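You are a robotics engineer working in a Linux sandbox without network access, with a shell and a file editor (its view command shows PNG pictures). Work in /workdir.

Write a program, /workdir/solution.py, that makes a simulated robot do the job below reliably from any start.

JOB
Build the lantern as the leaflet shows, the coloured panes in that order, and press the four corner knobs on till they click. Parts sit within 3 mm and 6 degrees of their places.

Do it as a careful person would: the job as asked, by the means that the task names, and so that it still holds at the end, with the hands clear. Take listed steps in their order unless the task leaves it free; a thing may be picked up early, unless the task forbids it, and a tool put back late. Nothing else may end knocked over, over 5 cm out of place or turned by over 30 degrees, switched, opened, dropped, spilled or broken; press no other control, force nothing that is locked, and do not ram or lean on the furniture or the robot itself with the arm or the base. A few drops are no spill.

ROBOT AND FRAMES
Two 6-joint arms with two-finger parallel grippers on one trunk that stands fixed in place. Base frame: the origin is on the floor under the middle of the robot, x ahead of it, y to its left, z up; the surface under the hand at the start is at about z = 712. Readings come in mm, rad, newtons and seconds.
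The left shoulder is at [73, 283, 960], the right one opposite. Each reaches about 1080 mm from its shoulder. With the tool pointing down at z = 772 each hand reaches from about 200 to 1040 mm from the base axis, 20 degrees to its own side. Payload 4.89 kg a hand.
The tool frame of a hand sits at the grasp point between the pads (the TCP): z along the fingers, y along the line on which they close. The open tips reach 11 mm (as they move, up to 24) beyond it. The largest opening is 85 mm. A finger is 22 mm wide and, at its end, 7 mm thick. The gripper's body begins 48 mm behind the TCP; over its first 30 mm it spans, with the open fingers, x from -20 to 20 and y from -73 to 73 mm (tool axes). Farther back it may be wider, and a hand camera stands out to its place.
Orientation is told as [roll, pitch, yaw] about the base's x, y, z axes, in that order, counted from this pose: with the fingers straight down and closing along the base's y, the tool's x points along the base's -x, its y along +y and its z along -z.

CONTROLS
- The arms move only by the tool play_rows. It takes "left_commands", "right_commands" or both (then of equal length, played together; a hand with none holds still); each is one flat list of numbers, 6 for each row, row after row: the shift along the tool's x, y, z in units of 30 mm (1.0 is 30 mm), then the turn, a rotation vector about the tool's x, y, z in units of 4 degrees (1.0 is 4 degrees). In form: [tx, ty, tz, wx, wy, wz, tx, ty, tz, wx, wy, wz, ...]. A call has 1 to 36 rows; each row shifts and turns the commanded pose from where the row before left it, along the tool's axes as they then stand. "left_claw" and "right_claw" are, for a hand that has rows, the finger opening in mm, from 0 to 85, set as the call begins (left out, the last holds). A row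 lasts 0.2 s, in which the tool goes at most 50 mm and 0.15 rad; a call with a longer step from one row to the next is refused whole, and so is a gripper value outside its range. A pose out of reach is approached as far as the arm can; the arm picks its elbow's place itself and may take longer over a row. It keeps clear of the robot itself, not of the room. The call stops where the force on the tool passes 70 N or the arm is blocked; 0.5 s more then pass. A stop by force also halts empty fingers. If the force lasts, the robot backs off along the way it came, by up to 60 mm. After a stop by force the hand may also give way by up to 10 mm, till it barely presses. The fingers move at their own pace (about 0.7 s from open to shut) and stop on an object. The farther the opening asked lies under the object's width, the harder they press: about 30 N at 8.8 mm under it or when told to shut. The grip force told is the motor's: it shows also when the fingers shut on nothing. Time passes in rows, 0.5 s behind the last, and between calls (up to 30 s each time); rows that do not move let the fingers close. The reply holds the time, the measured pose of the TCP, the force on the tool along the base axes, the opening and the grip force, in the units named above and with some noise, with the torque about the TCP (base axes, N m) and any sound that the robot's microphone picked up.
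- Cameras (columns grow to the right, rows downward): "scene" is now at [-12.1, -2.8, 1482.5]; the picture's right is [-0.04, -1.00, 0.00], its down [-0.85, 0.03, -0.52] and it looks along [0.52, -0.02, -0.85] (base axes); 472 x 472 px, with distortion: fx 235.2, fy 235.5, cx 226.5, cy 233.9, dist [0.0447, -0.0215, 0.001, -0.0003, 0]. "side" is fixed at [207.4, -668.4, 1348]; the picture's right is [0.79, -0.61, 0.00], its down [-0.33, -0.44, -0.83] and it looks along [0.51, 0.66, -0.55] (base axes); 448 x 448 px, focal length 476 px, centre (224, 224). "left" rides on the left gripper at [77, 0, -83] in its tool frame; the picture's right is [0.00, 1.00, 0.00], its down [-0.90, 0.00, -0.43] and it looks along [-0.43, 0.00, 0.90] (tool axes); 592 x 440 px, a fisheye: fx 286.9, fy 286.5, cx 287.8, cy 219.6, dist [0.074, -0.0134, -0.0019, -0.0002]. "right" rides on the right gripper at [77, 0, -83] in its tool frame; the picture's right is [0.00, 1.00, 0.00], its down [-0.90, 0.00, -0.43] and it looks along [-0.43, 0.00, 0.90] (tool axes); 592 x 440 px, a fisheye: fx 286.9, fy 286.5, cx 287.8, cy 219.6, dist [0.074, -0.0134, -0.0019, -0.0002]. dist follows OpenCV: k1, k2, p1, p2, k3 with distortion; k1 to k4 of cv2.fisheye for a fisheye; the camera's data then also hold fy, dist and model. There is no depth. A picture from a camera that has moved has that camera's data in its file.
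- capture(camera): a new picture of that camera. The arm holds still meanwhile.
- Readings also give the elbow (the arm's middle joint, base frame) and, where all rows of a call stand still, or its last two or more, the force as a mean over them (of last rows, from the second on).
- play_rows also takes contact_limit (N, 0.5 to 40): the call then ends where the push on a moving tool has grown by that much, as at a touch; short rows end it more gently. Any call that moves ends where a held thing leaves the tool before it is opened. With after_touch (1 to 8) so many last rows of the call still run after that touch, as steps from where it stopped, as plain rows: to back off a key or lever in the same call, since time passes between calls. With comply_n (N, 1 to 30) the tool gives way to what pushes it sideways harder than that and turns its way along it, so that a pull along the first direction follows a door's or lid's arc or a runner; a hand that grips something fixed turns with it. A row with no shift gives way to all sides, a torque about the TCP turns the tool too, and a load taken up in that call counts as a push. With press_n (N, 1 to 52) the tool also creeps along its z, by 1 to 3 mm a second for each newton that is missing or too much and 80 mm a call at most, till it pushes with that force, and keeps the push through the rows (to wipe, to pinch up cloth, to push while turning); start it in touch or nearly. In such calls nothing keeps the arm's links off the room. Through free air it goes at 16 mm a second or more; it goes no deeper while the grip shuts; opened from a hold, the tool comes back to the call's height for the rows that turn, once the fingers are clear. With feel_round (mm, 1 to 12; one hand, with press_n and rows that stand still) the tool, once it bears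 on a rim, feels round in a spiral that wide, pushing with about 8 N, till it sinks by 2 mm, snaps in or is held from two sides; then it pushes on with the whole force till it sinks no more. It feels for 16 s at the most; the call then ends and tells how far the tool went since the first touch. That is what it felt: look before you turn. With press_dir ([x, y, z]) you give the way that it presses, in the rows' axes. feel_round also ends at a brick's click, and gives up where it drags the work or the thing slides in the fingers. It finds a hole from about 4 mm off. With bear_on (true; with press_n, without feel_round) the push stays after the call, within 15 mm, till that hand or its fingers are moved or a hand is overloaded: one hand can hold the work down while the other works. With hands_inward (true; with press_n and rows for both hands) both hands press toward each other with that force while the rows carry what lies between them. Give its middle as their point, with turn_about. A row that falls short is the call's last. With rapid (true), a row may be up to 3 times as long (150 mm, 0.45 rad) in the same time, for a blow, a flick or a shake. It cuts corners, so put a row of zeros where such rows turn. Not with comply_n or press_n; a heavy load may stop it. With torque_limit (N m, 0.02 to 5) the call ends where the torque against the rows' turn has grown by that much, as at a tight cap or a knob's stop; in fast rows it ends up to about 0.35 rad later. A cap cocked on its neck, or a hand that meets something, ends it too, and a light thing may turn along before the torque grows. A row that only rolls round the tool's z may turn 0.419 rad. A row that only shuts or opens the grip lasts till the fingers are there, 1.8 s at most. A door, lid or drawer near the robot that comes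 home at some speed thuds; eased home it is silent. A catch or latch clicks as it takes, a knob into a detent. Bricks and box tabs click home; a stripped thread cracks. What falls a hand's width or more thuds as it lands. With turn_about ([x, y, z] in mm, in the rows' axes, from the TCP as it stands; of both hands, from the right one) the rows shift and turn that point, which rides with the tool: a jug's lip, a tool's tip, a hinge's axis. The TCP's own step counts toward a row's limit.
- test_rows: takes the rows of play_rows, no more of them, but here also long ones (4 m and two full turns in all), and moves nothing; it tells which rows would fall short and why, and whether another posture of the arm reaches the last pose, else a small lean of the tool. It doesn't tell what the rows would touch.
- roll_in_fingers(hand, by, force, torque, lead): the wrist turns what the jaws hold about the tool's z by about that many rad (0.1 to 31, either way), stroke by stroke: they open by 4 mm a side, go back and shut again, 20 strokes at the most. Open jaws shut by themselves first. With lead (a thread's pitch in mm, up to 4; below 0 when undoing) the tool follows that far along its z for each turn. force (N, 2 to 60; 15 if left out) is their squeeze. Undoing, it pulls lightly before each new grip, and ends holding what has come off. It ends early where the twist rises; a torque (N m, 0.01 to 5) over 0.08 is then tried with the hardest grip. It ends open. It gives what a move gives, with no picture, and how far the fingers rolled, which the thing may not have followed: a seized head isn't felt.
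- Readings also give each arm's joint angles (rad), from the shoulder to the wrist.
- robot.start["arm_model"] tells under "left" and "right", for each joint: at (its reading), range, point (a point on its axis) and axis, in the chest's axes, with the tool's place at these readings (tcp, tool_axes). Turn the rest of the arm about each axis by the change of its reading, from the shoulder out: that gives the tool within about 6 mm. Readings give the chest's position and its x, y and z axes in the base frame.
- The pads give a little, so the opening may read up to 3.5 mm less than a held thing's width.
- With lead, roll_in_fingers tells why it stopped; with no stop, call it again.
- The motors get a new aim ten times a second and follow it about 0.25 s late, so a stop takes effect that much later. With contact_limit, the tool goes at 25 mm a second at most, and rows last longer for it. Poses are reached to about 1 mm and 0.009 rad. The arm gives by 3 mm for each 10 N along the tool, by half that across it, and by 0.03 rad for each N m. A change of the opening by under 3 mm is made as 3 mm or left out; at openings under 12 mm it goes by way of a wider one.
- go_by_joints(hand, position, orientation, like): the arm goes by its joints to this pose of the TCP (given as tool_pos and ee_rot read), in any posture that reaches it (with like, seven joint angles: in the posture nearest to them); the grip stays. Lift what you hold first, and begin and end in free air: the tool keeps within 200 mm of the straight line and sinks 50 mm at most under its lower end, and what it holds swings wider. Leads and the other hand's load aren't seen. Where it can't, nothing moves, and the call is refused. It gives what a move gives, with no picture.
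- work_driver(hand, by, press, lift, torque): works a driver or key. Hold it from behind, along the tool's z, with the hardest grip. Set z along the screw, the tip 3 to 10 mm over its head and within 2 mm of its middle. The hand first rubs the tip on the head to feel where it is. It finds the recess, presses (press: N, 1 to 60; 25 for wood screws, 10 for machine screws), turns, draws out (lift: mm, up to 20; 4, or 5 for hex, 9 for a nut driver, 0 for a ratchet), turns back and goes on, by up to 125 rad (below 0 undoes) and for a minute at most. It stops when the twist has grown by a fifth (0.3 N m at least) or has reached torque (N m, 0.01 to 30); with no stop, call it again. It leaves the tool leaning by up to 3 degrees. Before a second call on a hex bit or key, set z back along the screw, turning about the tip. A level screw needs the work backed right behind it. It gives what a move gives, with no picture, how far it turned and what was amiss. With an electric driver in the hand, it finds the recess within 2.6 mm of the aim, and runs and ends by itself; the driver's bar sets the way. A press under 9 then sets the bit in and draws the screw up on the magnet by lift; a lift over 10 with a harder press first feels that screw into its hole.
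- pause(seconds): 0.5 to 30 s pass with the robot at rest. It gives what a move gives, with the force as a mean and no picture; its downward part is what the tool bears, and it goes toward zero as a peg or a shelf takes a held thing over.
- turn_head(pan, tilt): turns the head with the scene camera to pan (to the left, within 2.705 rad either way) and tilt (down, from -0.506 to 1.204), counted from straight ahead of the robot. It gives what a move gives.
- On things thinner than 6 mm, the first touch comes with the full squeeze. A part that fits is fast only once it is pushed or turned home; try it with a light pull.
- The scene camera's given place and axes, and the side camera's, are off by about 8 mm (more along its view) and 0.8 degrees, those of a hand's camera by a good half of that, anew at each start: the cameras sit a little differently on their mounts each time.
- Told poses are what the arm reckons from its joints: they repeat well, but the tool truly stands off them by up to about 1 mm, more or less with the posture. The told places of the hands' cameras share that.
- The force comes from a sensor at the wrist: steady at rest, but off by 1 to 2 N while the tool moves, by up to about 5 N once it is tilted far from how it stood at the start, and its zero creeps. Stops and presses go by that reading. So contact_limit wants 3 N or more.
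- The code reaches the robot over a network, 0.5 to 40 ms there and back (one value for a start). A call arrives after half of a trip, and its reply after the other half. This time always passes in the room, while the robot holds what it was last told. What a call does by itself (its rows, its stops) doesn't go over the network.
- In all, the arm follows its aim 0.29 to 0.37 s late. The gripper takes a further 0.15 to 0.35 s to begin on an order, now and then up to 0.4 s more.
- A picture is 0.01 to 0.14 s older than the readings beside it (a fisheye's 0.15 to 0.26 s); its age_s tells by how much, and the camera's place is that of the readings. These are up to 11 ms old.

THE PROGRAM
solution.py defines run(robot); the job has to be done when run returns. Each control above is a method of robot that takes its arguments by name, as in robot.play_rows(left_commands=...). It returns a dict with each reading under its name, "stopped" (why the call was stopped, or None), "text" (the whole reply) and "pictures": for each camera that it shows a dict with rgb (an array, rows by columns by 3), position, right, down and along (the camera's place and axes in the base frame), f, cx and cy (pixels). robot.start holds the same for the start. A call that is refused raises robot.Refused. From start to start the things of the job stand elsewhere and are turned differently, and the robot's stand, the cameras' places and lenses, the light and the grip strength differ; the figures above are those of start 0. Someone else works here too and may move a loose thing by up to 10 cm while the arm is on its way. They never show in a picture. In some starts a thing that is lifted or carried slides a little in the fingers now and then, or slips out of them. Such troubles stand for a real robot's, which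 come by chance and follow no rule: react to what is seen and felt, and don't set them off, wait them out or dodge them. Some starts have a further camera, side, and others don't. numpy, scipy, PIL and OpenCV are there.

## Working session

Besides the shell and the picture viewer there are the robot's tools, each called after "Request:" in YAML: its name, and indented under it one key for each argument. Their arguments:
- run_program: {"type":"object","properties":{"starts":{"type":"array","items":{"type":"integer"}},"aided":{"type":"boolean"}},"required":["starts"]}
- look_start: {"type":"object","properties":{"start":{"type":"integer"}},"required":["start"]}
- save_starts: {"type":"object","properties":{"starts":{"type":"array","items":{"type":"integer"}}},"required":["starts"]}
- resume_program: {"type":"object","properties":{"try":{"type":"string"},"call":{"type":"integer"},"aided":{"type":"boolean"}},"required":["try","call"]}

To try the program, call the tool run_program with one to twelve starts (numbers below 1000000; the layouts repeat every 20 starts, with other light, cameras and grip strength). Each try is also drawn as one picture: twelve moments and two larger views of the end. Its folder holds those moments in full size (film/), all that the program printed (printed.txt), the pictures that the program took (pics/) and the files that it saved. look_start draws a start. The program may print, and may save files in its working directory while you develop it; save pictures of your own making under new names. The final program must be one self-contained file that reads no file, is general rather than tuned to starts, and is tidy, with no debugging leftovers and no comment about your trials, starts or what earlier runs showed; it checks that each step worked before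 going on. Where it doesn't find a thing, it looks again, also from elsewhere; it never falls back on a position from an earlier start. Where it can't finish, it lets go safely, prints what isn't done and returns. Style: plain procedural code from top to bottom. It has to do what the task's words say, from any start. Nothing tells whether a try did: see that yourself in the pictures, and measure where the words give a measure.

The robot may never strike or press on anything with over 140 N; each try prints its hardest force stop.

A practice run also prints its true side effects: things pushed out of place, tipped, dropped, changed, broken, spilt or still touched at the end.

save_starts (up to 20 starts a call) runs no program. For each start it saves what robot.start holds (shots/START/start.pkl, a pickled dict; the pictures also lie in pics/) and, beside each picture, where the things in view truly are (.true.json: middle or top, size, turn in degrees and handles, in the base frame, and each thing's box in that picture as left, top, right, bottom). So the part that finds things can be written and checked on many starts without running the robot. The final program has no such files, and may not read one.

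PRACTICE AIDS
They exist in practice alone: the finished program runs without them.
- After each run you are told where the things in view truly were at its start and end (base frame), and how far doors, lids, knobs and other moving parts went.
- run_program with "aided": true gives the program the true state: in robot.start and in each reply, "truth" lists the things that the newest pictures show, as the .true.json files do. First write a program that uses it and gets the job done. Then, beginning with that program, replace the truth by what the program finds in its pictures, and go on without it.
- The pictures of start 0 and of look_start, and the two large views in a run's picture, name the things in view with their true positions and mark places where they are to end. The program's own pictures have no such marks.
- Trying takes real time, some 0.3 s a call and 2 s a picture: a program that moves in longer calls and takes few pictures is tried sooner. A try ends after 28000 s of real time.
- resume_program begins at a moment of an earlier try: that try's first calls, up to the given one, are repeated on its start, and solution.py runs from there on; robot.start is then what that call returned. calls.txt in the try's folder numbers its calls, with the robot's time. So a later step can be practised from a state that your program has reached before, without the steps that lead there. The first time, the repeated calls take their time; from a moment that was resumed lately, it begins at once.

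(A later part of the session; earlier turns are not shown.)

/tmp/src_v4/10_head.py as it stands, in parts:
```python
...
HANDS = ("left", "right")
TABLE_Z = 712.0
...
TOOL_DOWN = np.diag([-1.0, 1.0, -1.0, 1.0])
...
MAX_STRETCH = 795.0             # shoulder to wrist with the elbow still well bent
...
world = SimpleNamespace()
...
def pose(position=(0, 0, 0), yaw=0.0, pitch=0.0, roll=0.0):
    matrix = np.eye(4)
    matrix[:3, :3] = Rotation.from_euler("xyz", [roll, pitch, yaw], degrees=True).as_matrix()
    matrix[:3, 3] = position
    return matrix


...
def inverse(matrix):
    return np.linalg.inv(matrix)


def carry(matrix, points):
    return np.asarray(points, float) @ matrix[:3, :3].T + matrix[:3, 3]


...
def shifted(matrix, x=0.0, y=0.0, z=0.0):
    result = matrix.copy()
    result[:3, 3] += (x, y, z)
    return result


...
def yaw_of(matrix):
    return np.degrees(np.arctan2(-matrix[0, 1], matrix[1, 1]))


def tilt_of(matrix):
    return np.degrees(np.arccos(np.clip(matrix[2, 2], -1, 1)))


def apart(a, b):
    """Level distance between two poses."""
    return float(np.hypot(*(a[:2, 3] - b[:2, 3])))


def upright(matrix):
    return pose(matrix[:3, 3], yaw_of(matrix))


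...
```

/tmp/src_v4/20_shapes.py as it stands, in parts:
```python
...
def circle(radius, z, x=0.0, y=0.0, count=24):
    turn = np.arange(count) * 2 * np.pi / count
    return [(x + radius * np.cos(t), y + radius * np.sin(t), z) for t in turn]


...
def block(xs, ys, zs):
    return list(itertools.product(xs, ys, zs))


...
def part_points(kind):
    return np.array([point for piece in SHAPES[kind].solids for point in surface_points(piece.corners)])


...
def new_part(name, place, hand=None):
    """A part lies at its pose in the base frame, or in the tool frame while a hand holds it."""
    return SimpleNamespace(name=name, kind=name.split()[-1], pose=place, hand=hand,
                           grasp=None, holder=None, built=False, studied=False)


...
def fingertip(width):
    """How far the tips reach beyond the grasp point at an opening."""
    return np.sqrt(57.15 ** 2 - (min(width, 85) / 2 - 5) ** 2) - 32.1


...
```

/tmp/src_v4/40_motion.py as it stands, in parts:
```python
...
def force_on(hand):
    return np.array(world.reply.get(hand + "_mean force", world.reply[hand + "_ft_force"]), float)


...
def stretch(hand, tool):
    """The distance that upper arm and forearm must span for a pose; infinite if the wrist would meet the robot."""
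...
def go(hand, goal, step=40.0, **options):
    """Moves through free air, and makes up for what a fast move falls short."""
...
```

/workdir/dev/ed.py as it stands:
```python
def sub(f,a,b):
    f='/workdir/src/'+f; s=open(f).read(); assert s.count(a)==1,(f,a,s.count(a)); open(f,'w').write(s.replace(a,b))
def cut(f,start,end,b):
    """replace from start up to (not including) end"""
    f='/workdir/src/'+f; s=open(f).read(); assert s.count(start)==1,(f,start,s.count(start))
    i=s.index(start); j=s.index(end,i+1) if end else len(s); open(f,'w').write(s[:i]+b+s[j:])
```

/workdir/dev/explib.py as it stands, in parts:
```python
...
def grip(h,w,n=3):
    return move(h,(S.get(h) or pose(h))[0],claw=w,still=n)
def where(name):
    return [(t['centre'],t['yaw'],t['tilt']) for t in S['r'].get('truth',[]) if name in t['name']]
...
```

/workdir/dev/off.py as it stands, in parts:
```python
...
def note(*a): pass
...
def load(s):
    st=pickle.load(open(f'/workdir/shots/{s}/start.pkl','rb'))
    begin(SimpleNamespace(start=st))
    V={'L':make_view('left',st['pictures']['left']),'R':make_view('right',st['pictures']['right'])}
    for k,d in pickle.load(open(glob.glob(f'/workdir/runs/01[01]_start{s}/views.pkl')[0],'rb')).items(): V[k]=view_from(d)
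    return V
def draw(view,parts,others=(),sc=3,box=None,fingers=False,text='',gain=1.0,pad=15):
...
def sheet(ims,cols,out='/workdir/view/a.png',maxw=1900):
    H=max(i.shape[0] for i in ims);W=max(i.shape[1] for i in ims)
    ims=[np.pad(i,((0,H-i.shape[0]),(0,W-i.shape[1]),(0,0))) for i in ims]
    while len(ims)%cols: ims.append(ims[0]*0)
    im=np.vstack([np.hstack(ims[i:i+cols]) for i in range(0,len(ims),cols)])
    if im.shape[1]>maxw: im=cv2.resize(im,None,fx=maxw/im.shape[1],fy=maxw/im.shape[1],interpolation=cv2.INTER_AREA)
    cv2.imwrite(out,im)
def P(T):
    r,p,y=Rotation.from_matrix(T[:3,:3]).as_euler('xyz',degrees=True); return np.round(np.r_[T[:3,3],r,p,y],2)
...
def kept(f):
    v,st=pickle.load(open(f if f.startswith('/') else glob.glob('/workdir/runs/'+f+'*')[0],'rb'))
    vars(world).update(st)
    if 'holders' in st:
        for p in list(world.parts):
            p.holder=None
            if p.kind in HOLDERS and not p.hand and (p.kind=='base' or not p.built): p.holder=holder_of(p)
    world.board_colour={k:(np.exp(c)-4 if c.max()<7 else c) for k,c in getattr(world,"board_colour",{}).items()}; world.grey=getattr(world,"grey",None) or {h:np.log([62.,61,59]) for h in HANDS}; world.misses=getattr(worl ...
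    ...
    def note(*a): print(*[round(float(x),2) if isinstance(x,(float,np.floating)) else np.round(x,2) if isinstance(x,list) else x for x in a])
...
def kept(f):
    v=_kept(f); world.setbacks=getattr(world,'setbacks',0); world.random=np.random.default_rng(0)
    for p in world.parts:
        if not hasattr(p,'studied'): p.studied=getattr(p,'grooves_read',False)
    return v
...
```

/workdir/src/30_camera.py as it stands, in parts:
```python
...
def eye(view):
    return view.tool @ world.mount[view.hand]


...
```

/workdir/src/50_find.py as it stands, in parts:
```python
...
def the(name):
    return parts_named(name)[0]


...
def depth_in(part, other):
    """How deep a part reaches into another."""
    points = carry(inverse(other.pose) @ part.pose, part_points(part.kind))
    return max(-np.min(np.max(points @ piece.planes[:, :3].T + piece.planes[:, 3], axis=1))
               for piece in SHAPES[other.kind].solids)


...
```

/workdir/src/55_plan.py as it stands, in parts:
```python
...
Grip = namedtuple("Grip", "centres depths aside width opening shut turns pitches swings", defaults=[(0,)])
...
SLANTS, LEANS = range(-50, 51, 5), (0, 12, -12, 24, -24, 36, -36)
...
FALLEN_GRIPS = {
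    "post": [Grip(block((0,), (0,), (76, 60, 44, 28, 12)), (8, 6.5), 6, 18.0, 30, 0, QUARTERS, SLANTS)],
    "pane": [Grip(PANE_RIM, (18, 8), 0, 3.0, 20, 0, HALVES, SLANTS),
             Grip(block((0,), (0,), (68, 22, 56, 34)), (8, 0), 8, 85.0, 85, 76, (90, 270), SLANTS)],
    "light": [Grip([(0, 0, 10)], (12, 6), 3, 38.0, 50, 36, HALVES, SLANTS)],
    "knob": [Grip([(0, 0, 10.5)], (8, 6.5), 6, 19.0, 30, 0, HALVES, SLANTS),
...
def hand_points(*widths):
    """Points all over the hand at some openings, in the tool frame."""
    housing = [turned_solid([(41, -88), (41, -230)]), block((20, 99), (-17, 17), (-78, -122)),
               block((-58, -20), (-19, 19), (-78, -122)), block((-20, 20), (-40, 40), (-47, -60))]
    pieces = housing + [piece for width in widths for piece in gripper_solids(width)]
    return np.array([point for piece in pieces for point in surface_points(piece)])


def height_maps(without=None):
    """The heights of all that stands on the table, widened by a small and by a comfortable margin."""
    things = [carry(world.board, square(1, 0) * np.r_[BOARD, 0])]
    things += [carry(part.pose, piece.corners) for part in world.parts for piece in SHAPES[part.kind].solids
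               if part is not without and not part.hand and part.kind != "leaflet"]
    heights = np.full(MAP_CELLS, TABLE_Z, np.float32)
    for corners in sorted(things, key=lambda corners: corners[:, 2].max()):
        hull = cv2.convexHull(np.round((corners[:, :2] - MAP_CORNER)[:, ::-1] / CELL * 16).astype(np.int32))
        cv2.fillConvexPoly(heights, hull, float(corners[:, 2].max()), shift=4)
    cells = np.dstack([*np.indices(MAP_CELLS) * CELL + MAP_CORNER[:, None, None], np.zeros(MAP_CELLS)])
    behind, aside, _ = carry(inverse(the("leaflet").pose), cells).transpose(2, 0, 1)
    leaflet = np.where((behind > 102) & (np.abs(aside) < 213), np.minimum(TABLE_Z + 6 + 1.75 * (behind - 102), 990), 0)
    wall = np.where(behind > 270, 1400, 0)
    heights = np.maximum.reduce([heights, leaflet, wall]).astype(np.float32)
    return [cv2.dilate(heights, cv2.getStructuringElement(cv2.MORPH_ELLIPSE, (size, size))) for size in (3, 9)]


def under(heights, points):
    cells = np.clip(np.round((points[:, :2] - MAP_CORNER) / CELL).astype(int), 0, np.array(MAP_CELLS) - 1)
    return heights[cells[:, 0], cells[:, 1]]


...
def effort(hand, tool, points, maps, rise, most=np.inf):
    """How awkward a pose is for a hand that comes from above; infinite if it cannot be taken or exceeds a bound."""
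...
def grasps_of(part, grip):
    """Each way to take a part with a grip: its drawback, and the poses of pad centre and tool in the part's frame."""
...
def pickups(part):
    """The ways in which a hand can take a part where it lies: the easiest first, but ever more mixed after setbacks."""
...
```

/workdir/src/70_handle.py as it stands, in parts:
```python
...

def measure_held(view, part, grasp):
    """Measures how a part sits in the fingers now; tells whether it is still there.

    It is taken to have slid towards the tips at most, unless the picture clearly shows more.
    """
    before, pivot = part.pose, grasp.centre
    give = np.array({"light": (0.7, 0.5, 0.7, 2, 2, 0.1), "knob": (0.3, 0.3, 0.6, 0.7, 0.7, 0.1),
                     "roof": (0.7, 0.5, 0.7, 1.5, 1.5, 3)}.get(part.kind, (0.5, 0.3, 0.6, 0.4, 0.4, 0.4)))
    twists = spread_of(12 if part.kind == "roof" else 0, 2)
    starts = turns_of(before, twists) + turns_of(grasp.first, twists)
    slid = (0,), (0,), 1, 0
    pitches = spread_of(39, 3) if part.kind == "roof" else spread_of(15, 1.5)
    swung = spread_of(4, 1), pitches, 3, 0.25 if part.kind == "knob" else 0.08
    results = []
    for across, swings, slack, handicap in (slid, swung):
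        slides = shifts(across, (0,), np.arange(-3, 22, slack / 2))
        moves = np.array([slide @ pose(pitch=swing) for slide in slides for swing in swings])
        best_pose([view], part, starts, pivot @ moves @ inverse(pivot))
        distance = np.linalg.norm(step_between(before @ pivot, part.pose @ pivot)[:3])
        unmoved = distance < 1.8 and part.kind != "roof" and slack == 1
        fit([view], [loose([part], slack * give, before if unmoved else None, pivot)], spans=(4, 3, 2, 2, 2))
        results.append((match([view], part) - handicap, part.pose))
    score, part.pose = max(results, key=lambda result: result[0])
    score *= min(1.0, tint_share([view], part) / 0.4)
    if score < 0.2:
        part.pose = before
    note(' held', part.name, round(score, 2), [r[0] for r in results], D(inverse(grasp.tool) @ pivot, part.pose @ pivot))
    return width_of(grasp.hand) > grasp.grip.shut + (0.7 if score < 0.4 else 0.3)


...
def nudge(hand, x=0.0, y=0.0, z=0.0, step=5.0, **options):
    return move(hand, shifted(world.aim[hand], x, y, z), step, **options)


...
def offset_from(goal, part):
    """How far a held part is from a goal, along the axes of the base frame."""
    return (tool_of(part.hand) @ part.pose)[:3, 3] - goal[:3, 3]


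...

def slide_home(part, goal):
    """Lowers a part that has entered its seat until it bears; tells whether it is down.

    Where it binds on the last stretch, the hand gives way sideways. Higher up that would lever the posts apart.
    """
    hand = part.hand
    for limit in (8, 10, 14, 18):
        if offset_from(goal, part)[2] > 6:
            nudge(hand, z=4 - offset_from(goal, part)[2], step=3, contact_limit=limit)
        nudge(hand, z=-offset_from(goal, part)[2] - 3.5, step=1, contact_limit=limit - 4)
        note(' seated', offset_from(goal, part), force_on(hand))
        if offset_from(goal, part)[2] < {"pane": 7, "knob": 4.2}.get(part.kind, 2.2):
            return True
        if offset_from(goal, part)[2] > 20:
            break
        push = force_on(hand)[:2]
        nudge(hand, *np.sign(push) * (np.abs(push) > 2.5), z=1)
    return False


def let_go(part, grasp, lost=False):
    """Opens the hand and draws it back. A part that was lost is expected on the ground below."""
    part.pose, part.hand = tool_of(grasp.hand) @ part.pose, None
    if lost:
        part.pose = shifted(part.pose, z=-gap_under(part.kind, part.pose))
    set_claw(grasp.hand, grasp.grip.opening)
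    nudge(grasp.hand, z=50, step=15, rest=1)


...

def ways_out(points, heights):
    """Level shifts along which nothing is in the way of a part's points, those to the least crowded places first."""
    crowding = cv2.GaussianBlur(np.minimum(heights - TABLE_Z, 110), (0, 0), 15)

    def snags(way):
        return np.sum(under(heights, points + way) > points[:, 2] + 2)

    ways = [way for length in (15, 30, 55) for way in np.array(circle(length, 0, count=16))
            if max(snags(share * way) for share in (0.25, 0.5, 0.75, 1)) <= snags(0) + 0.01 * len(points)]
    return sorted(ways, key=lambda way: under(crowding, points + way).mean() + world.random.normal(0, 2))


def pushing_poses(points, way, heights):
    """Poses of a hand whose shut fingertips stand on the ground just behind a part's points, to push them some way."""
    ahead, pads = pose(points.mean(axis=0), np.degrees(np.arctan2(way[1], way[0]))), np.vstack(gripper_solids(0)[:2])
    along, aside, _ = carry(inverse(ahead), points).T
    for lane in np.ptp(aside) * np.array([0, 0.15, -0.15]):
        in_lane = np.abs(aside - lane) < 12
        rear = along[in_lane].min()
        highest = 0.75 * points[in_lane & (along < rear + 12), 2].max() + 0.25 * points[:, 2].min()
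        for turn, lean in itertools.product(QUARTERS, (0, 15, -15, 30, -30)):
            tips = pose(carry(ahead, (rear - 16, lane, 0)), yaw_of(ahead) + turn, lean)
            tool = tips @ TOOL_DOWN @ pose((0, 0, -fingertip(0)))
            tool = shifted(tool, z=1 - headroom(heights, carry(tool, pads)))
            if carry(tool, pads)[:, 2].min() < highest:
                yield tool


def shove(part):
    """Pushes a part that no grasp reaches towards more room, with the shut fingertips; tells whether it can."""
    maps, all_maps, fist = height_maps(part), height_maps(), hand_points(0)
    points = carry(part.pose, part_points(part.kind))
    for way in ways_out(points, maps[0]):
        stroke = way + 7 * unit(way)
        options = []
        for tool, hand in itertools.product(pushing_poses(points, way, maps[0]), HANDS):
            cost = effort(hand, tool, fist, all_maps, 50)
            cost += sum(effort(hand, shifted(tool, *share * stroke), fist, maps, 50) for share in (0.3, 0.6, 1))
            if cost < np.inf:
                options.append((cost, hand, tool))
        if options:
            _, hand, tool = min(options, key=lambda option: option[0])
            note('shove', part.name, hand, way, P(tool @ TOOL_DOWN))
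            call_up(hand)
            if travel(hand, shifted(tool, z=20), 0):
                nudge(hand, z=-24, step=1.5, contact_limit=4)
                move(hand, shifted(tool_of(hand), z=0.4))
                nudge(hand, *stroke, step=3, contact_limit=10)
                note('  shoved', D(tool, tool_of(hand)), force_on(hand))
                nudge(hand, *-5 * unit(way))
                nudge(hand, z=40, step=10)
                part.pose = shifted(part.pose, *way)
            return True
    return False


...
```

```bash
cd /workdir; python3 - <<'P'
exec(open('dev/ed.py').read())
P
cat dev/ed.py; grep -n "LOST\|NOWAY\|shove\|found\|relay\|room" runs/063_start136/log.txt | head -30 | cut -c1-170; ls runs/063_start136/k2[2-9]*.pkl | head -20; ls runs/063_start136/film
```

```text
def sub(f,a,b):
    f='/workdir/src/'+f; s=open(f).read(); assert s.count(a)==1,(f,a,s.count(a)); open(f,'w').write(s.replace(a,b))
def cut(f,start,end,b):
    """replace from start up to (not including) end"""
    f='/workdir/src/'+f; s=open(f).read(); assert s.count(start)==1,(f,start,s.count(start))
    i=s.index(start); j=s.index(end,i+1) if end else len(s); open(f,'w').write(s[:i]+b+s[j:])
1:[8] found base 0.76 [ 651.6 -148.7  733.7   -0.2    0.8    0. ]
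5:[30] found frame 0.78 [ 540.  -319.7  725.2    0.1   -0.2   -0. ]
6:[30] found blue pane 0.65 [ 660.  -455.3  717.8   -1.7    0.3   90.5]
7:[30] found green pane 0.55 [ 730.1 -319.9  717.8   -1.8    0.3   90.2]
8:[30] found yellow pane 0.71 [ 660.5 -319.7  717.6   -1.7   -0.    90.8]
9:[30] found red pane 0.67 [ 729.9 -455.1  717.8   -1.3    0.2   90.4]
10:[30] found post 0.64 [649.5 180.2 730.   -0.1  -0.1  -0.3]
11:[30] found post 0.57 [649.5 110.5 730.2   0.1  -0.    0.1]
12:[30] found post 0.57 [724.2 180.6 729.9   0.1   0.2   0. ]
13:[30] found post 0.5 [724.4 111.  730.    0.1   0.1   1.4]
14:[30] found roof 0.7 [ 493.4 -185.9  724.8   -0.4   -0.3   -0.5]
15:[30] found light 0.72 [540.3 242.3 715.8 -11.    0.9  -1.3]
16:[30] found knob 0.76 [ 561.  -140.5  718.     0.    -0.    -0.2]
17:[30] found knob 0.76 [614.4 203.4 718.    0.   -0.    0.3]
18:[30] found knob 0.74 [665.2  73.7 718.1   0.    0.   -0.5]
19:[30] found knob 0.74 [648.1  33.7 717.9   0.1  -0.   -0.4]
130:[214] LOST green pane 0.0
133:[222] found green pane 0.77 [ 763.  -278.3  747.2   90.5   42.3 -179.9]
135:[228] found green pane 0.73 [ 763.8 -188.6  746.8   89.7  -41.9   -0.1]
137:[228] NOWAY green pane [ 763.8 -188.6  746.8   89.7  -41.9   -0.1]
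138:[228] shove green pane right [ 0. 30.  0.] [ 757.2 -294.6  771.9    0.   -15.    -0. ]
139:[233]   shoved [ 1.07 36.18  2.42 -0.2  -0.18  0.11] [1.5 0.  0. ]
142:[242] found green pane 0.78 [ 763.2 -251.9  745.    89.6   38.2 -179.8]
144:[242] NOWAY green pane [ 763.2 -251.9  745.    89.6   38.2 -179.8]
148:[248] found green pane 0.42 [ 766.2 -162.1  751.5   90.2  -51.6   -0.4]
150:[248] NOWAY green pane [ 766.2 -162.1  751.5   90.2  -51.6   -0.4]
151:[248] shove green pane right [ 0. 55.  0.] [ 767.9 -268.2  789.6    0.   -15.    -0. ]
152:[253]   shoved [ 0.73 62.94  2.68 -0.46 -0.13 -0.22] [ 1.4 -0.3 -0.8]
156:[262] found green pane 0.71 [ 762.5 -248.9  745.8   90.    38.7 -179.9]
158:[262] NOWAY green pane [ 762.5 -248.9  745.8   90.    38.7 -179.9]
runs/063_start136/k222_green_pane_i0.pkl
runs/063_start136/k222_green_pane_i1.pkl
runs/063_start136/k222_green_pane_i2.pkl
runs/063_start136/k228_green_pane_i0.pkl
runs/063_start136/k228_green_pane_i1.pkl
runs/063_start136/k228_green_pane_i2.pkl
runs/063_start136/k242_green_pane_i0.pkl
runs/063_start136/k242_green_pane_i1.pkl
runs/063_start136/k242_green_pane_i2.pkl
runs/063_start136/k248_green_pane_i0.pkl
runs/063_start136/k248_green_pane_i1.pkl
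runs/063_start136/k248_green_pane_i2.pkl
runs/063_start136/k262_green_pane_i0.pkl
runs/063_start136/k262_green_pane_i1.pkl
runs/063_start136/k262_green_pane_i2.pkl
runs/063_start136/k276_green_pane_i0.pkl
runs/063_start136/k276_green_pane_i1.pkl
runs/063_start136/k276_green_pane_i2.pkl
runs/063_start136/k282_green_pane_i0.pkl
runs/063_start136/k282_green_pane_i1.pkl
00_0s.png
01_41s.png
02_90s.png
03_129s.png
04_164s.png
05_232s.png
06_287s.png
07_428s.png
08_572s.png
09_822s.png
10_989s.png
11_1099s.png
```

```bash
cd /workdir; cat > /tmp/v1.py <<'P'
exec(open('/workdir/dev/off.py').read())
ims=[]
for k in ('k228_green_pane_i0','k228_green_pane_i1','k228_green_pane_i2'):
    v=kept('063_start136/'+k); ims.append(draw(v,[],sc=1,box=[0,0,592,440]))
sheet(ims,3)
print(P(the('base').pose))
P
python3 /tmp/v1.py
```

```text
[ 655.84 -150.06  731.98    0.12    0.11   -0.33]
```

View /workdir/view/a.png

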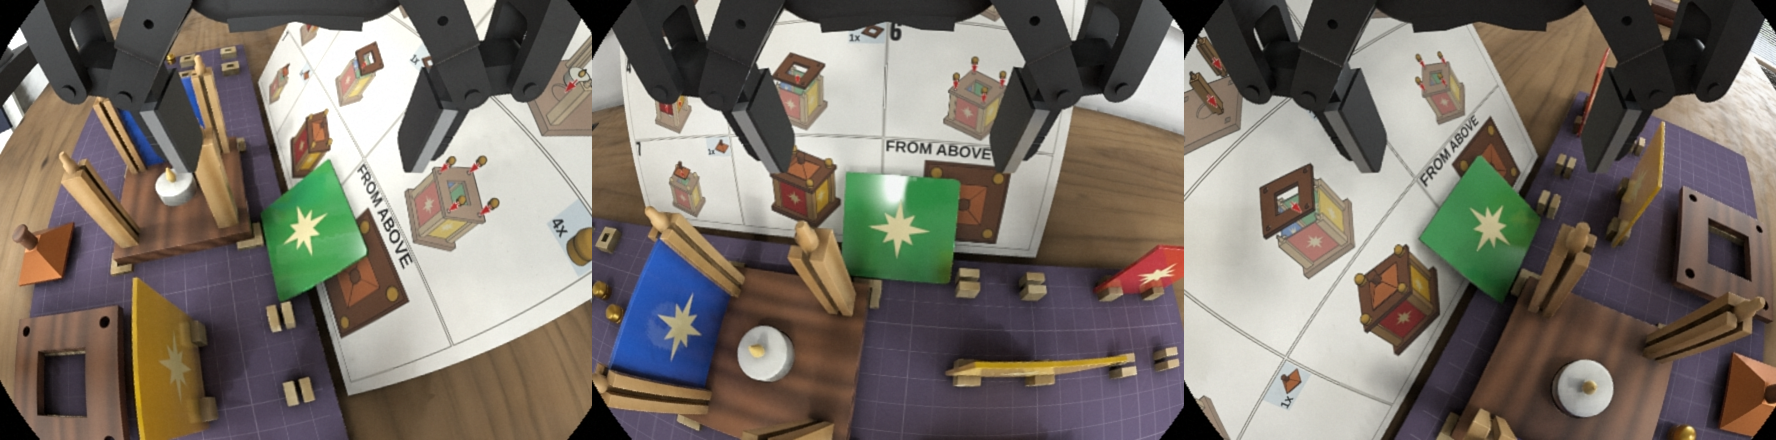

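```bash
cd /workdir; cat > /tmp/e1.py <<'P'
exec(open('/workdir/dev/ed.py').read())
cut('70_handle.py','def slide_home(part, goal):','def let_go(','''def slide_home(part, goal):
    """Lowers a part that has entered its seat until it bears; tells whether it is down, or will settle once let go.

    Where it binds on the last stretch, the hand gives way sideways. Higher up that would lever the posts apart.
    """
    hand = part.hand
    for limit in (8, 10, 14):
        if offset_from(goal, part)[2] > 6:
            nudge(hand, z=4 - offset_from(goal, part)[2], step=3, contact_limit=limit)
        nudge(hand, z=-offset_from(goal, part)[2] - 12, step=1, contact_limit=limit - 4)
        note(' seated', offset_from(goal, part), force_on(hand))
        if offset_from(goal, part)[2] < {"pane": 7, "knob": 4.2}.get(part.kind, 2.2):
            return True
        if offset_from(goal, part)[2] > 20:
            return False
        push = force_on(hand)[:2]
        nudge(hand, *np.sign(push) * (np.abs(push) > 2.5), z=1)
    return part.kind == "pane"


''')
sub('70_handle.py','''def measure_held(view, part, grasp):''','''def longest_slide(part, grasp):
    """How far a part can slide towards the tips from where it was gripped before it leaves the pads."""
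    x, y, z = carry(grasp.first, part_points(part.kind)).T
    pinched = (np.abs(x) < 14) & (np.abs(y) > grasp.grip.width / 2 - 2)
    return min(22, fingertip(grasp.grip.width) - z[pinched].min(initial=fingertip(grasp.grip.width) - 4))


def measure_held(view, part, grasp):''')
sub('70_handle.py','np.arange(-3, 22, slack / 2)','np.arange(-3, longest_slide(part, grasp), slack / 2)')
P
python3 /tmp/e1.py; cat /tmp/cov.py; cat > /tmp/ls.py <<'P'
exec(open('/workdir/dev/off.py').read())
import collections
Z=collections.defaultdict(list)
for f in sorted(glob.glob('/workdir/runs/0[46]*/k*_a.pkl')):
    v,st=pickle.load(open(f,'rb')); 
    for p in st['parts']:
        if p.hand and getattr(p,'grasp',None) and hasattr(p.grasp,'first'): Z[p.kind].append(round(longest_slide(p,p.grasp),1))
for k,z in Z.items(): print(k,len(z),np.percentile(z,[0,10,50,90,100]))
P
python3 /tmp/ls.py
```

```text
import sys
src=open('/tmp/p132b.py').read().split("if __name__")[0]; exec(src)
def landing(rng):
    """a post that stands on its tenon near a built one, upright or leaning till it touches"""
    while True:
        setup(); B=the('base').pose; built=[p for p in world.parts if p.kind=='post']
        nb=built[rng.integers(3)]; a=rng.uniform(0,2*np.pi); r=rng.uniform(19,60)
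        foot=nb.pose[:3,3]+r*np.array([np.cos(a),np.sin(a),0]); yaw=rng.choice([rng.uniform(0,360),90*rng.integers(4)+rng.normal(0,4)])
        head=np.degrees(a)+180+rng.normal(0,12); p=new_part('post',np.eye(4))
        def at(t):
            T=pose(foot,head,t)@pose(yaw=yaw-head)@pose((0,0,TENON)); pts=carry(T,part_points('post')); g=ground_at(foot[None]*(1,1,0))[0]
            return shifted(T,z=g-pts[:,2].min())
        hit=lambda: max(max(depth_in(p,o),depth_in(o,p)) for o in built_parts())>0.2
        p.pose=at(0)
        if hit(): continue
        if rng.random()<0.3: break
        for t in np.arange(0.5,30,0.5):
            p.pose=at(t)
            if hit(): break
        else: continue
        if max(depth_in(p,nb),depth_in(nb,p))>0: p.pose=at(t-0.5); break
    world.parts=[q for q in world.parts if q.kind not in('knob','light','roof')]+[p]; return p
def trial(i):
    p=landing(np.random.default_rng(i)); goals=[the('base').pose@s for s in seats]
    n=len(pickups(p)); g=plan(p,goals)
    if g: return 'direct',tilt_of(p.pose),i
    global move_to; move_to=lambda *a:None
    if n and relay(p,clear_places(p,tipped_to(p,0)),goals): return 'relay',tilt_of(p.pose),i
    return ('pick only' if n else 'none'),tilt_of(p.pose),i
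if __name__=='__main__':
    from multiprocessing import Pool
    with Pool(2) as pl: Rr=pl.map(trial,range(int(sys.argv[1])))
    print(Counter(r[0] for r in Rr)); print([(r[2],round(r[1])) for r in Rr if r[0] in('none','pick only')])
post 107 [22. 22. 22. 22. 22.]
light 16 [12.6  12.6  12.9  13.65 13.9 ]
pane 69 [22. 22. 22. 22. 22.]
frame 13 [14.2  14.3  14.6  15.12 15.2 ]
knob 52 [ 7.7  10.9  11.55 12.58 13.4 ]
roof 12 [20.6  20.65 21.25 21.94 22.  ]
```

```bash
cd /workdir; awk '{k=$1" "$2; split($3,a,/[][]/); c=a[2]; if(k==pk && c-pc<=4) n++; else n=1; if(n>=3) print n,$0; pk=k; pc=c}' /tmp/seated.txt | cut -c1-120 | tail -22; cat > /tmp/cov2.py <<'P'
exec(open('/workdir/dev/off.py').read())
exec(open('/workdir/src/70_handle.py').read())
def setup():
    kept('063_start136/k228_green_pane_i0'); world.parts=[p for p in world.parts if p.name!='green pane']
def leaning(rng):
    while True:
        setup(); B=upright(the('base').pose); p=new_part('green pane',np.eye(4))
        level85=rng.random()<0.5; L=90 if level85 else 85
        slope=rng.uniform(30,60); y=rng.uniform(-200,60)
        # leaflet face: x=107+(z+22)/1.75
        top=L*np.sin(np.radians(slope))-16; xt=107+(top+22)/1.75-1.5; xf=xt-L*np.cos(np.radians(slope))
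        mid=pose(((xt+xf)/2,y,(top-16)/2+1.3),rng.normal(0,3))@pose(pitch=90-slope)@pose(yaw=90)
        p.pose=B@mid@pose(pitch=0 if level85 else 90)@pose((0,0,-45))
        if max(max(depth_in(p,o),depth_in(o,p)) for o in world.parts if o.kind!='leaflet')<0.3: break
    world.parts.append(p); return p,level85,slope,y
def trial(i):
    p,l,s,y=leaning(np.random.default_rng(i))
    return l,round(s),round(y),len(pickups(p))
if __name__=='__main__':
    from multiprocessing import Pool
    with Pool(2) as pl: Rr=pl.map(trial,range(int(sys.argv[1])))
    for r in sorted(Rr): print(r,end=' ')
P
grep -n "def depth_in" src/*.py; python3 /tmp/cov2.py 40
```

```text
3 runs/043_start106 post [1512]  seated [0.01 0.02 4.8 ] [0.1 -0.3  0.1]
4 runs/043_start106 post [1514]  seated [0.43 0.07 4.7 ] [0.5 -0.2 -0.1]
3 runs/043_start106 post [1542]  seated [-0.52 -0.26  4.51] [-0.2 -0.3  0.1]
4 runs/043_start106 post [1544]  seated [0.2  0.16 4.5 ] [0. -1. -1.]
3 runs/043_start106 post [1601]  seated [-0.23 -0.01  5.37] [0.5 -0.3  0. ]
4 runs/043_start106 post [1604]  seated [0.06 0.59 5.27] [0.5  1.4 -0.4]
3 runs/043_start106 post [1623]  seated [0.29 0.24 4.23] [0.2 0.2 0. ]
4 runs/043_start106 post [1625]  seated [0.79 0.64 4.13] [0.5  0.1 -1. ]
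3 runs/043_start106 post [1709]  seated [-0.42 -1.36  3.51] [1.1 0.3 0.2]
4 runs/043_start106 post [1711]  seated [-0.42 -1.46  3.41] [1.2 0.5 0.3]
3 runs/043_start106 post [1727]  seated [0.66 0.06 3.38] [0.9 0.8 0.2]
4 runs/043_start106 post [1729]  seated [0.81 -0.01  3.48] [1.5  1.  -0.3]
3 runs/043_start106 post [1783]  seated [-0.59  0.96  5.63] [1.1 0.6 0.3]
4 runs/043_start106 post [1786]  seated [-0.39  0.74  5.63] [1.6 0.3 0.9]
3 runs/043_start106 post [1805]  seated [-0.35  0.61  5.2 ] [1.3 0.9 0.3]
4 runs/043_start106 post [1808]  seated [-0.25  0.59  5.2 ] [0.8 0.1 0.9]
3 runs/043_start106 post [1866]  seated [0.26 -0.43  4.76] [0.3 -0.3 -0.2]
4 runs/043_start106 post [1868]  seated [0.64 -0.09  4.86] [0.2 0.  0.4]
3 runs/043_start106 post [1885]  seated [-0.75 -0.47  4.02] [0.9 -0.2 -0.4]
4 runs/043_start106 post [1887]  seated [-0.11 -0.22  3.91] [0.5  0.7 -1.1]
3 runs/043_start106 yellow [2172]  seated [2.56  0.37 28.2 ] [6.  0.4 0.3]
4 runs/043_start106 yellow [2175]  seated [11.06 -0.28  3.4 ] [5.2 0.9 0.1]
src/50_find.py:273:def depth_in(part, other):
(False, 39, -47, 0) (False, 39, -43, 0) (False, 40, -23, 0) (False, 43, -34, 0) (False, 45, 54, 0) (False, 46, -35, 0) (False, 46, -2, 0) (False, 48, -15, 0) (False, 49, -167, 0) (False, 50, -182, 0) (False, 50, -96, 0) (False, 54, -197, 0) (False, 54, -161, 0) (False, 54, -110, 0) (False, 54, -66, 0) (False, 56, -115, 0) (False, 56, 11, 0) (False, 57, -42, 0) (False, 57, -1, 0) (False, 57, 2, 0) (False, 59, -163, 0) (True, 37, -1, 9) (True, 39, 12, 0) (True, 42, -89, 0) (True, 42, -51, 0) (True, 42, 32, 0) (True, 43, -75, 0) (True, 44, 43, 0) (True, 45, -65, 0) (True, 45, -44, 0) (True, 47, -102, 0) (True, 47, 36, 0) (True, 52, -127, 0) (True, 54, -152, 0) (True, 56, -137, 0) (True, 58, -151, 0) (True, 58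, -129, 0) (True, 59, 15, 0) (True, 60, -117, 0) (True, 60, 21, 0) 
```

```bash
cd /workdir; cat >> /tmp/cov2.py <<'P'
P
cat > /tmp/cov3.py <<'P'
src=open('/tmp/cov2.py').read().split("def trial")[0]; exec(src)
exec(open('/workdir/src/55_plan.py').read().replace("TABLE_Z + 6 + 1.75 * (behind - 102)","TABLE_Z + 1.75 * (behind - 104)").replace("behind > 102","behind > 104"))
FALLEN_GRIPS['pane'][1]=Grip(block((0,), (0,), (68, 22, 56, 34)), (8, 4, 0), 8, 85.0, 85, 76, (90, 270), SLANTS)
def why(p):
    maps=height_maps(p); grip=FALLEN_GRIPS['pane'][1]; pts=hand_points(85,85); best=(-99,)
    for (d,c,t),hand in itertools.product(grasps_of(p,grip),HANDS):
        tool=p.pose@t
        if stretch(hand,tool)<MAX_STRETCH and abs(yaw_of(tool))<150:
            w=carry(tool,pts); h=w[:,2]-under(maps[0],w); i=h.argmin()
            best=max(best,(round(float(h[i]),1),np.round(pts[i]).tolist(),np.round(carry(inverse(the('base').pose),w[i])).tolist(),round(tilt_of(tool@TOOL_DOWN))))
    return best
def trial(i):
    p,l,s,y=leaning(np.random.default_rng(i))
    return (l,round(y),round(s),len(pickups(p)),why(p)) if l else None
if __name__=='__main__':
    from multiprocessing import Pool
    with Pool(2) as pl: Rr=pl.map(trial,range(int(sys.argv[1])))
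    for r in sorted(filter(None,Rr)): print(r)
P
python3 /tmp/cov3.py 50
```

```text
(True, -158, 56, 0, (-15.6, [-11.0, 50.0, 11.0], [136.0, -109.0, 21.0], 20))
(True, -152, 54, 0, (-10.2, [-11.0, 50.0, 11.0], [125.0, -102.0, 9.0], 15))
(True, -151, 58, 0, (-15.1, [-11.0, -42.0, 11.0], [156.0, -192.0, 57.0], 35))
(True, -137, 56, 0, (-12.8, [-11.0, -42.0, 11.0], [128.0, -179.0, 10.0], 15))
(True, -129, 58, 0, (-16.2, [-11.0, 50.0, 11.0], [155.0, -80.0, 56.0], 35))
(True, -127, 52, 0, (-7.5, [-11.0, 50.0, 11.0], [123.0, -77.0, 9.0], 15))
(True, -117, 60, 0, (-17.1, [-11.0, 50.0, 11.0], [156.0, -68.0, 59.0], 40))
(True, -102, 47, 5, (5.6, [-11.0, -42.0, 11.0], [114.0, -145.0, 4.0], 5))
(True, -89, 42, 8, (7.9, [-11.0, 50.0, 11.0], [115.0, -39.0, 10.0], 5))
(True, -75, 43, 4, (5.7, [45.0, 17.0, -78.0], [58.0, -58.0, 98.0], 0))
(True, -66, 48, 0, (-6.3, [46.0, 17.0, -78.0], [49.0, -54.0, 92.0], 10))
(True, -65, 45, 0, (-5.9, [-58.0, 19.0, -78.0], [171.0, -46.0, 94.0], 5))
(True, -51, 42, 0, (-5.1, [57.0, 1.0, -78.0], [52.0, -49.0, 103.0], 5))
(True, -44, 45, 0, (-6.1, [-58.0, 19.0, -78.0], [171.0, -26.0, 94.0], 5))
(True, -1, 37, 33, (17.2, [-11.0, 50.0, 11.0], [106.0, 49.0, 6.0], 0))
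(True, 12, 39, 4, (1.5, [-58.0, 19.0, -78.0], [164.0, 24.0, 92.0], 5))
(True, 15, 59, 0, (-18.5, [-11.0, 50.0, 11.0], [156.0, 63.0, 58.0], 40))
(True, 21, 60, 0, (-14.6, [30.0, 27.0, -88.0], [48.0, 43.0, 93.0], 50))
(True, 32, 42, 0, (-5.4, [57.0, 15.0, -78.0], [52.0, 48.0, 103.0], 5))
(True, 36, 47, 0, (-8.8, [57.0, 10.0, -78.0], [51.0, 46.0, 99.0], 0))
(True, 43, 44, 0, (-7.0, [-58.0, -11.0, -78.0], [169.0, 35.0, 94.0], 5))
(True, 43, 52, 0, (-11.2, [-11.0, -42.0, 11.0], [126.0, 0.0, 12.0], 0))
(True, 48, 44, 0, (-4.2, [62.0, -6.0, -78.0], [48.0, 43.0, 104.0], 5))
```

```bash
cd /workdir; cat > /tmp/e2.py <<'P'
exec(open('/workdir/dev/ed.py').read())
sub('55_plan.py',"np.where((behind > 102) & (np.abs(aside) < 213), np.minimum(TABLE_Z + 6 + 1.75 * (behind - 102), 990), 0)","np.where(np.abs(aside) < 213, np.minimum(TABLE_Z + 1.75 * (behind - 104), 990), 0)")
sub('55_plan.py',"(68, 22, 56, 34)), (8, 0), 8,","(68, 22, 56, 34)), (8, 4, 0), 8,")
cut('70_handle.py','def ways_out(points, heights):','def pushing_poses(','''def ways_out(points, heights):
    """Level shifts along which nothing is in the way of a part's points, those to the least crowded places first.

    What leans on the leaflet may also go all the way past one of its ends, where it falls flat.
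    """
    crowding, leaflet = cv2.GaussianBlur(np.minimum(heights - TABLE_Z, 110), (0, 0), 15), the("leaflet").pose
    ways = [way for length in (15, 30, 55) for way in np.array(circle(length, 0, count=16))]
    behind, aside, _ = carry(inverse(leaflet), points).T
    if np.any((behind > 115) & (np.abs(aside) < 209)):
        ways += [length * leaflet[:3, 1] for length in (220 - aside.min(), -220 - aside.max())]

    def snags(way):
        return np.sum(under(heights, points + way) > points[:, 2] + 2)

    ways = [way for way in ways if max(map(snags, stages(way, 8))) <= snags(0) + 0.01 * len(points)]
    return sorted(ways, key=lambda way: under(crowding, points + way).mean() + world.random.normal(0, 2))


''')
sub('70_handle.py','def ways_out(points, heights):','''def stages(way, spacing):
    return np.linspace(0 * way, way, int(np.linalg.norm(way) / spacing) + 2)[1:]


def ways_out(points, heights):''')
sub('70_handle.py',"effort(hand, shifted(tool, *share * stroke), fist, maps, 50) for share in (0.3, 0.6, 1))","effort(hand, shifted(tool, *stage), fist, maps, 50) for stage in stages(stroke, 20))")
P
python3 /tmp/e2.py; cat > /tmp/cov4.py <<'P'
src=open('/tmp/cov2.py').read().split("def trial")[0]; exec(src)
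def trial(i):
    global note,call_up,travel
    p,l,s,y=leaning(np.random.default_rng(i)); L=[]
    if pickups(p): return l,round(y),round(s),'pick'
    note=lambda *a:L.append(a); call_up=lambda h:0; travel=lambda *a:False
    shove(p)
    return l,round(y),round(s),[(a[2],np.round(a[3]).tolist(),a[4][3:].round().tolist()) for a in L]
if __name__=='__main__':
    from multiprocessing import Pool
    with Pool(2) as pl: Rr=pl.map(trial,range(int(sys.argv[1])))
    for r in sorted(Rr,key=lambda r:r[1]): print(r)
P
time python3 /tmp/cov4.py 40
```

```text
(False, -197, 54, [('right', [-11.0, 28.0, 0.0], [0.0, 30.0, -68.0])])
(False, -182, 50, [('right', [-0.0, -55.0, 0.0], [0.0, -15.0, -0.0])])
(False, -167, 49, [])
(False, -163, 59, [])
(False, -161, 54, [])
(True, -152, 54, [])
(True, -151, 58, [])
(True, -137, 56, [])
(True, -129, 58, [])
(True, -127, 52, [])
(True, -117, 60, [])
(False, -115, 56, [])
(False, -110, 54, [])
(True, -102, 47, 'pick')
(False, -96, 50, [('right', [0.0, 15.0, 0.0], [0.0, -15.0, -0.0])])
(True, -89, 42, 'pick')
(True, -75, 43, 'pick')
(False, -66, 54, [])
(True, -65, 45, [('right', [0.0, 30.0, 0.0], [0.0, 0.0, -0.0])])
(True, -51, 42, [])
(False, -47, 39, [('right', [-0.0, -30.0, 0.0], [0.0, 0.0, -0.0])])
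(True, -44, 45, [('right', [-0.0, -15.0, 0.0], [0.0, -30.0, -0.0])])
(False, -43, 39, [])
(False, -42, 57, [])
(False, -35, 46, [])
(False, -34, 43, [])
(False, -23, 40, [('right', [-0.0, -30.0, 0.0], [0.0, 0.0, -0.0])])
(False, -15, 48, [])
(False, -2, 46, [])
(True, -1, 37, 'pick')
(False, -1, 57, [])
(False, 2, 57, [])
(False, 11, 56, [])
(True, 12, 39, 'pick')
(True, 15, 59, [])
(True, 21, 60, [])
(True, 32, 42, [('right', [-0.0, -55.0, 0.0], [0.0, 0.0, -0.0])])
(True, 36, 47, [])
(True, 43, 44, [('right', [0.0, 30.0, 0.0], [0.0, -30.0, -0.0])])
(False, 54, 45, [('right', [-0.0, -15.0, 0.0], [0.0, -15.0, -0.0])])
real	0m17.857s
user	0m32.491s
sys	0m0.631s
```

```bash
cd /workdir; cat > /tmp/seqC.py <<'P'
SALT=7; MAXD=5; TMAX=4.5; PD=dict(post=0.25,light=0.25,pane=0.4,frame=0.35,knob=0.15,roof=0.25)
LATE=0.15
P
cat dev/hook.py dev/inject.py /tmp/seqC.py > /tmp/r.py; dev/build.sh /tmp/r.py; cat dev/build.sh
```

```text
2299 solution.py
#!/bin/bash
cd /workdir; cat src/[0-9]*.py "$@" > solution.py; python3 -m py_compile solution.py && wc -l solution.py
```

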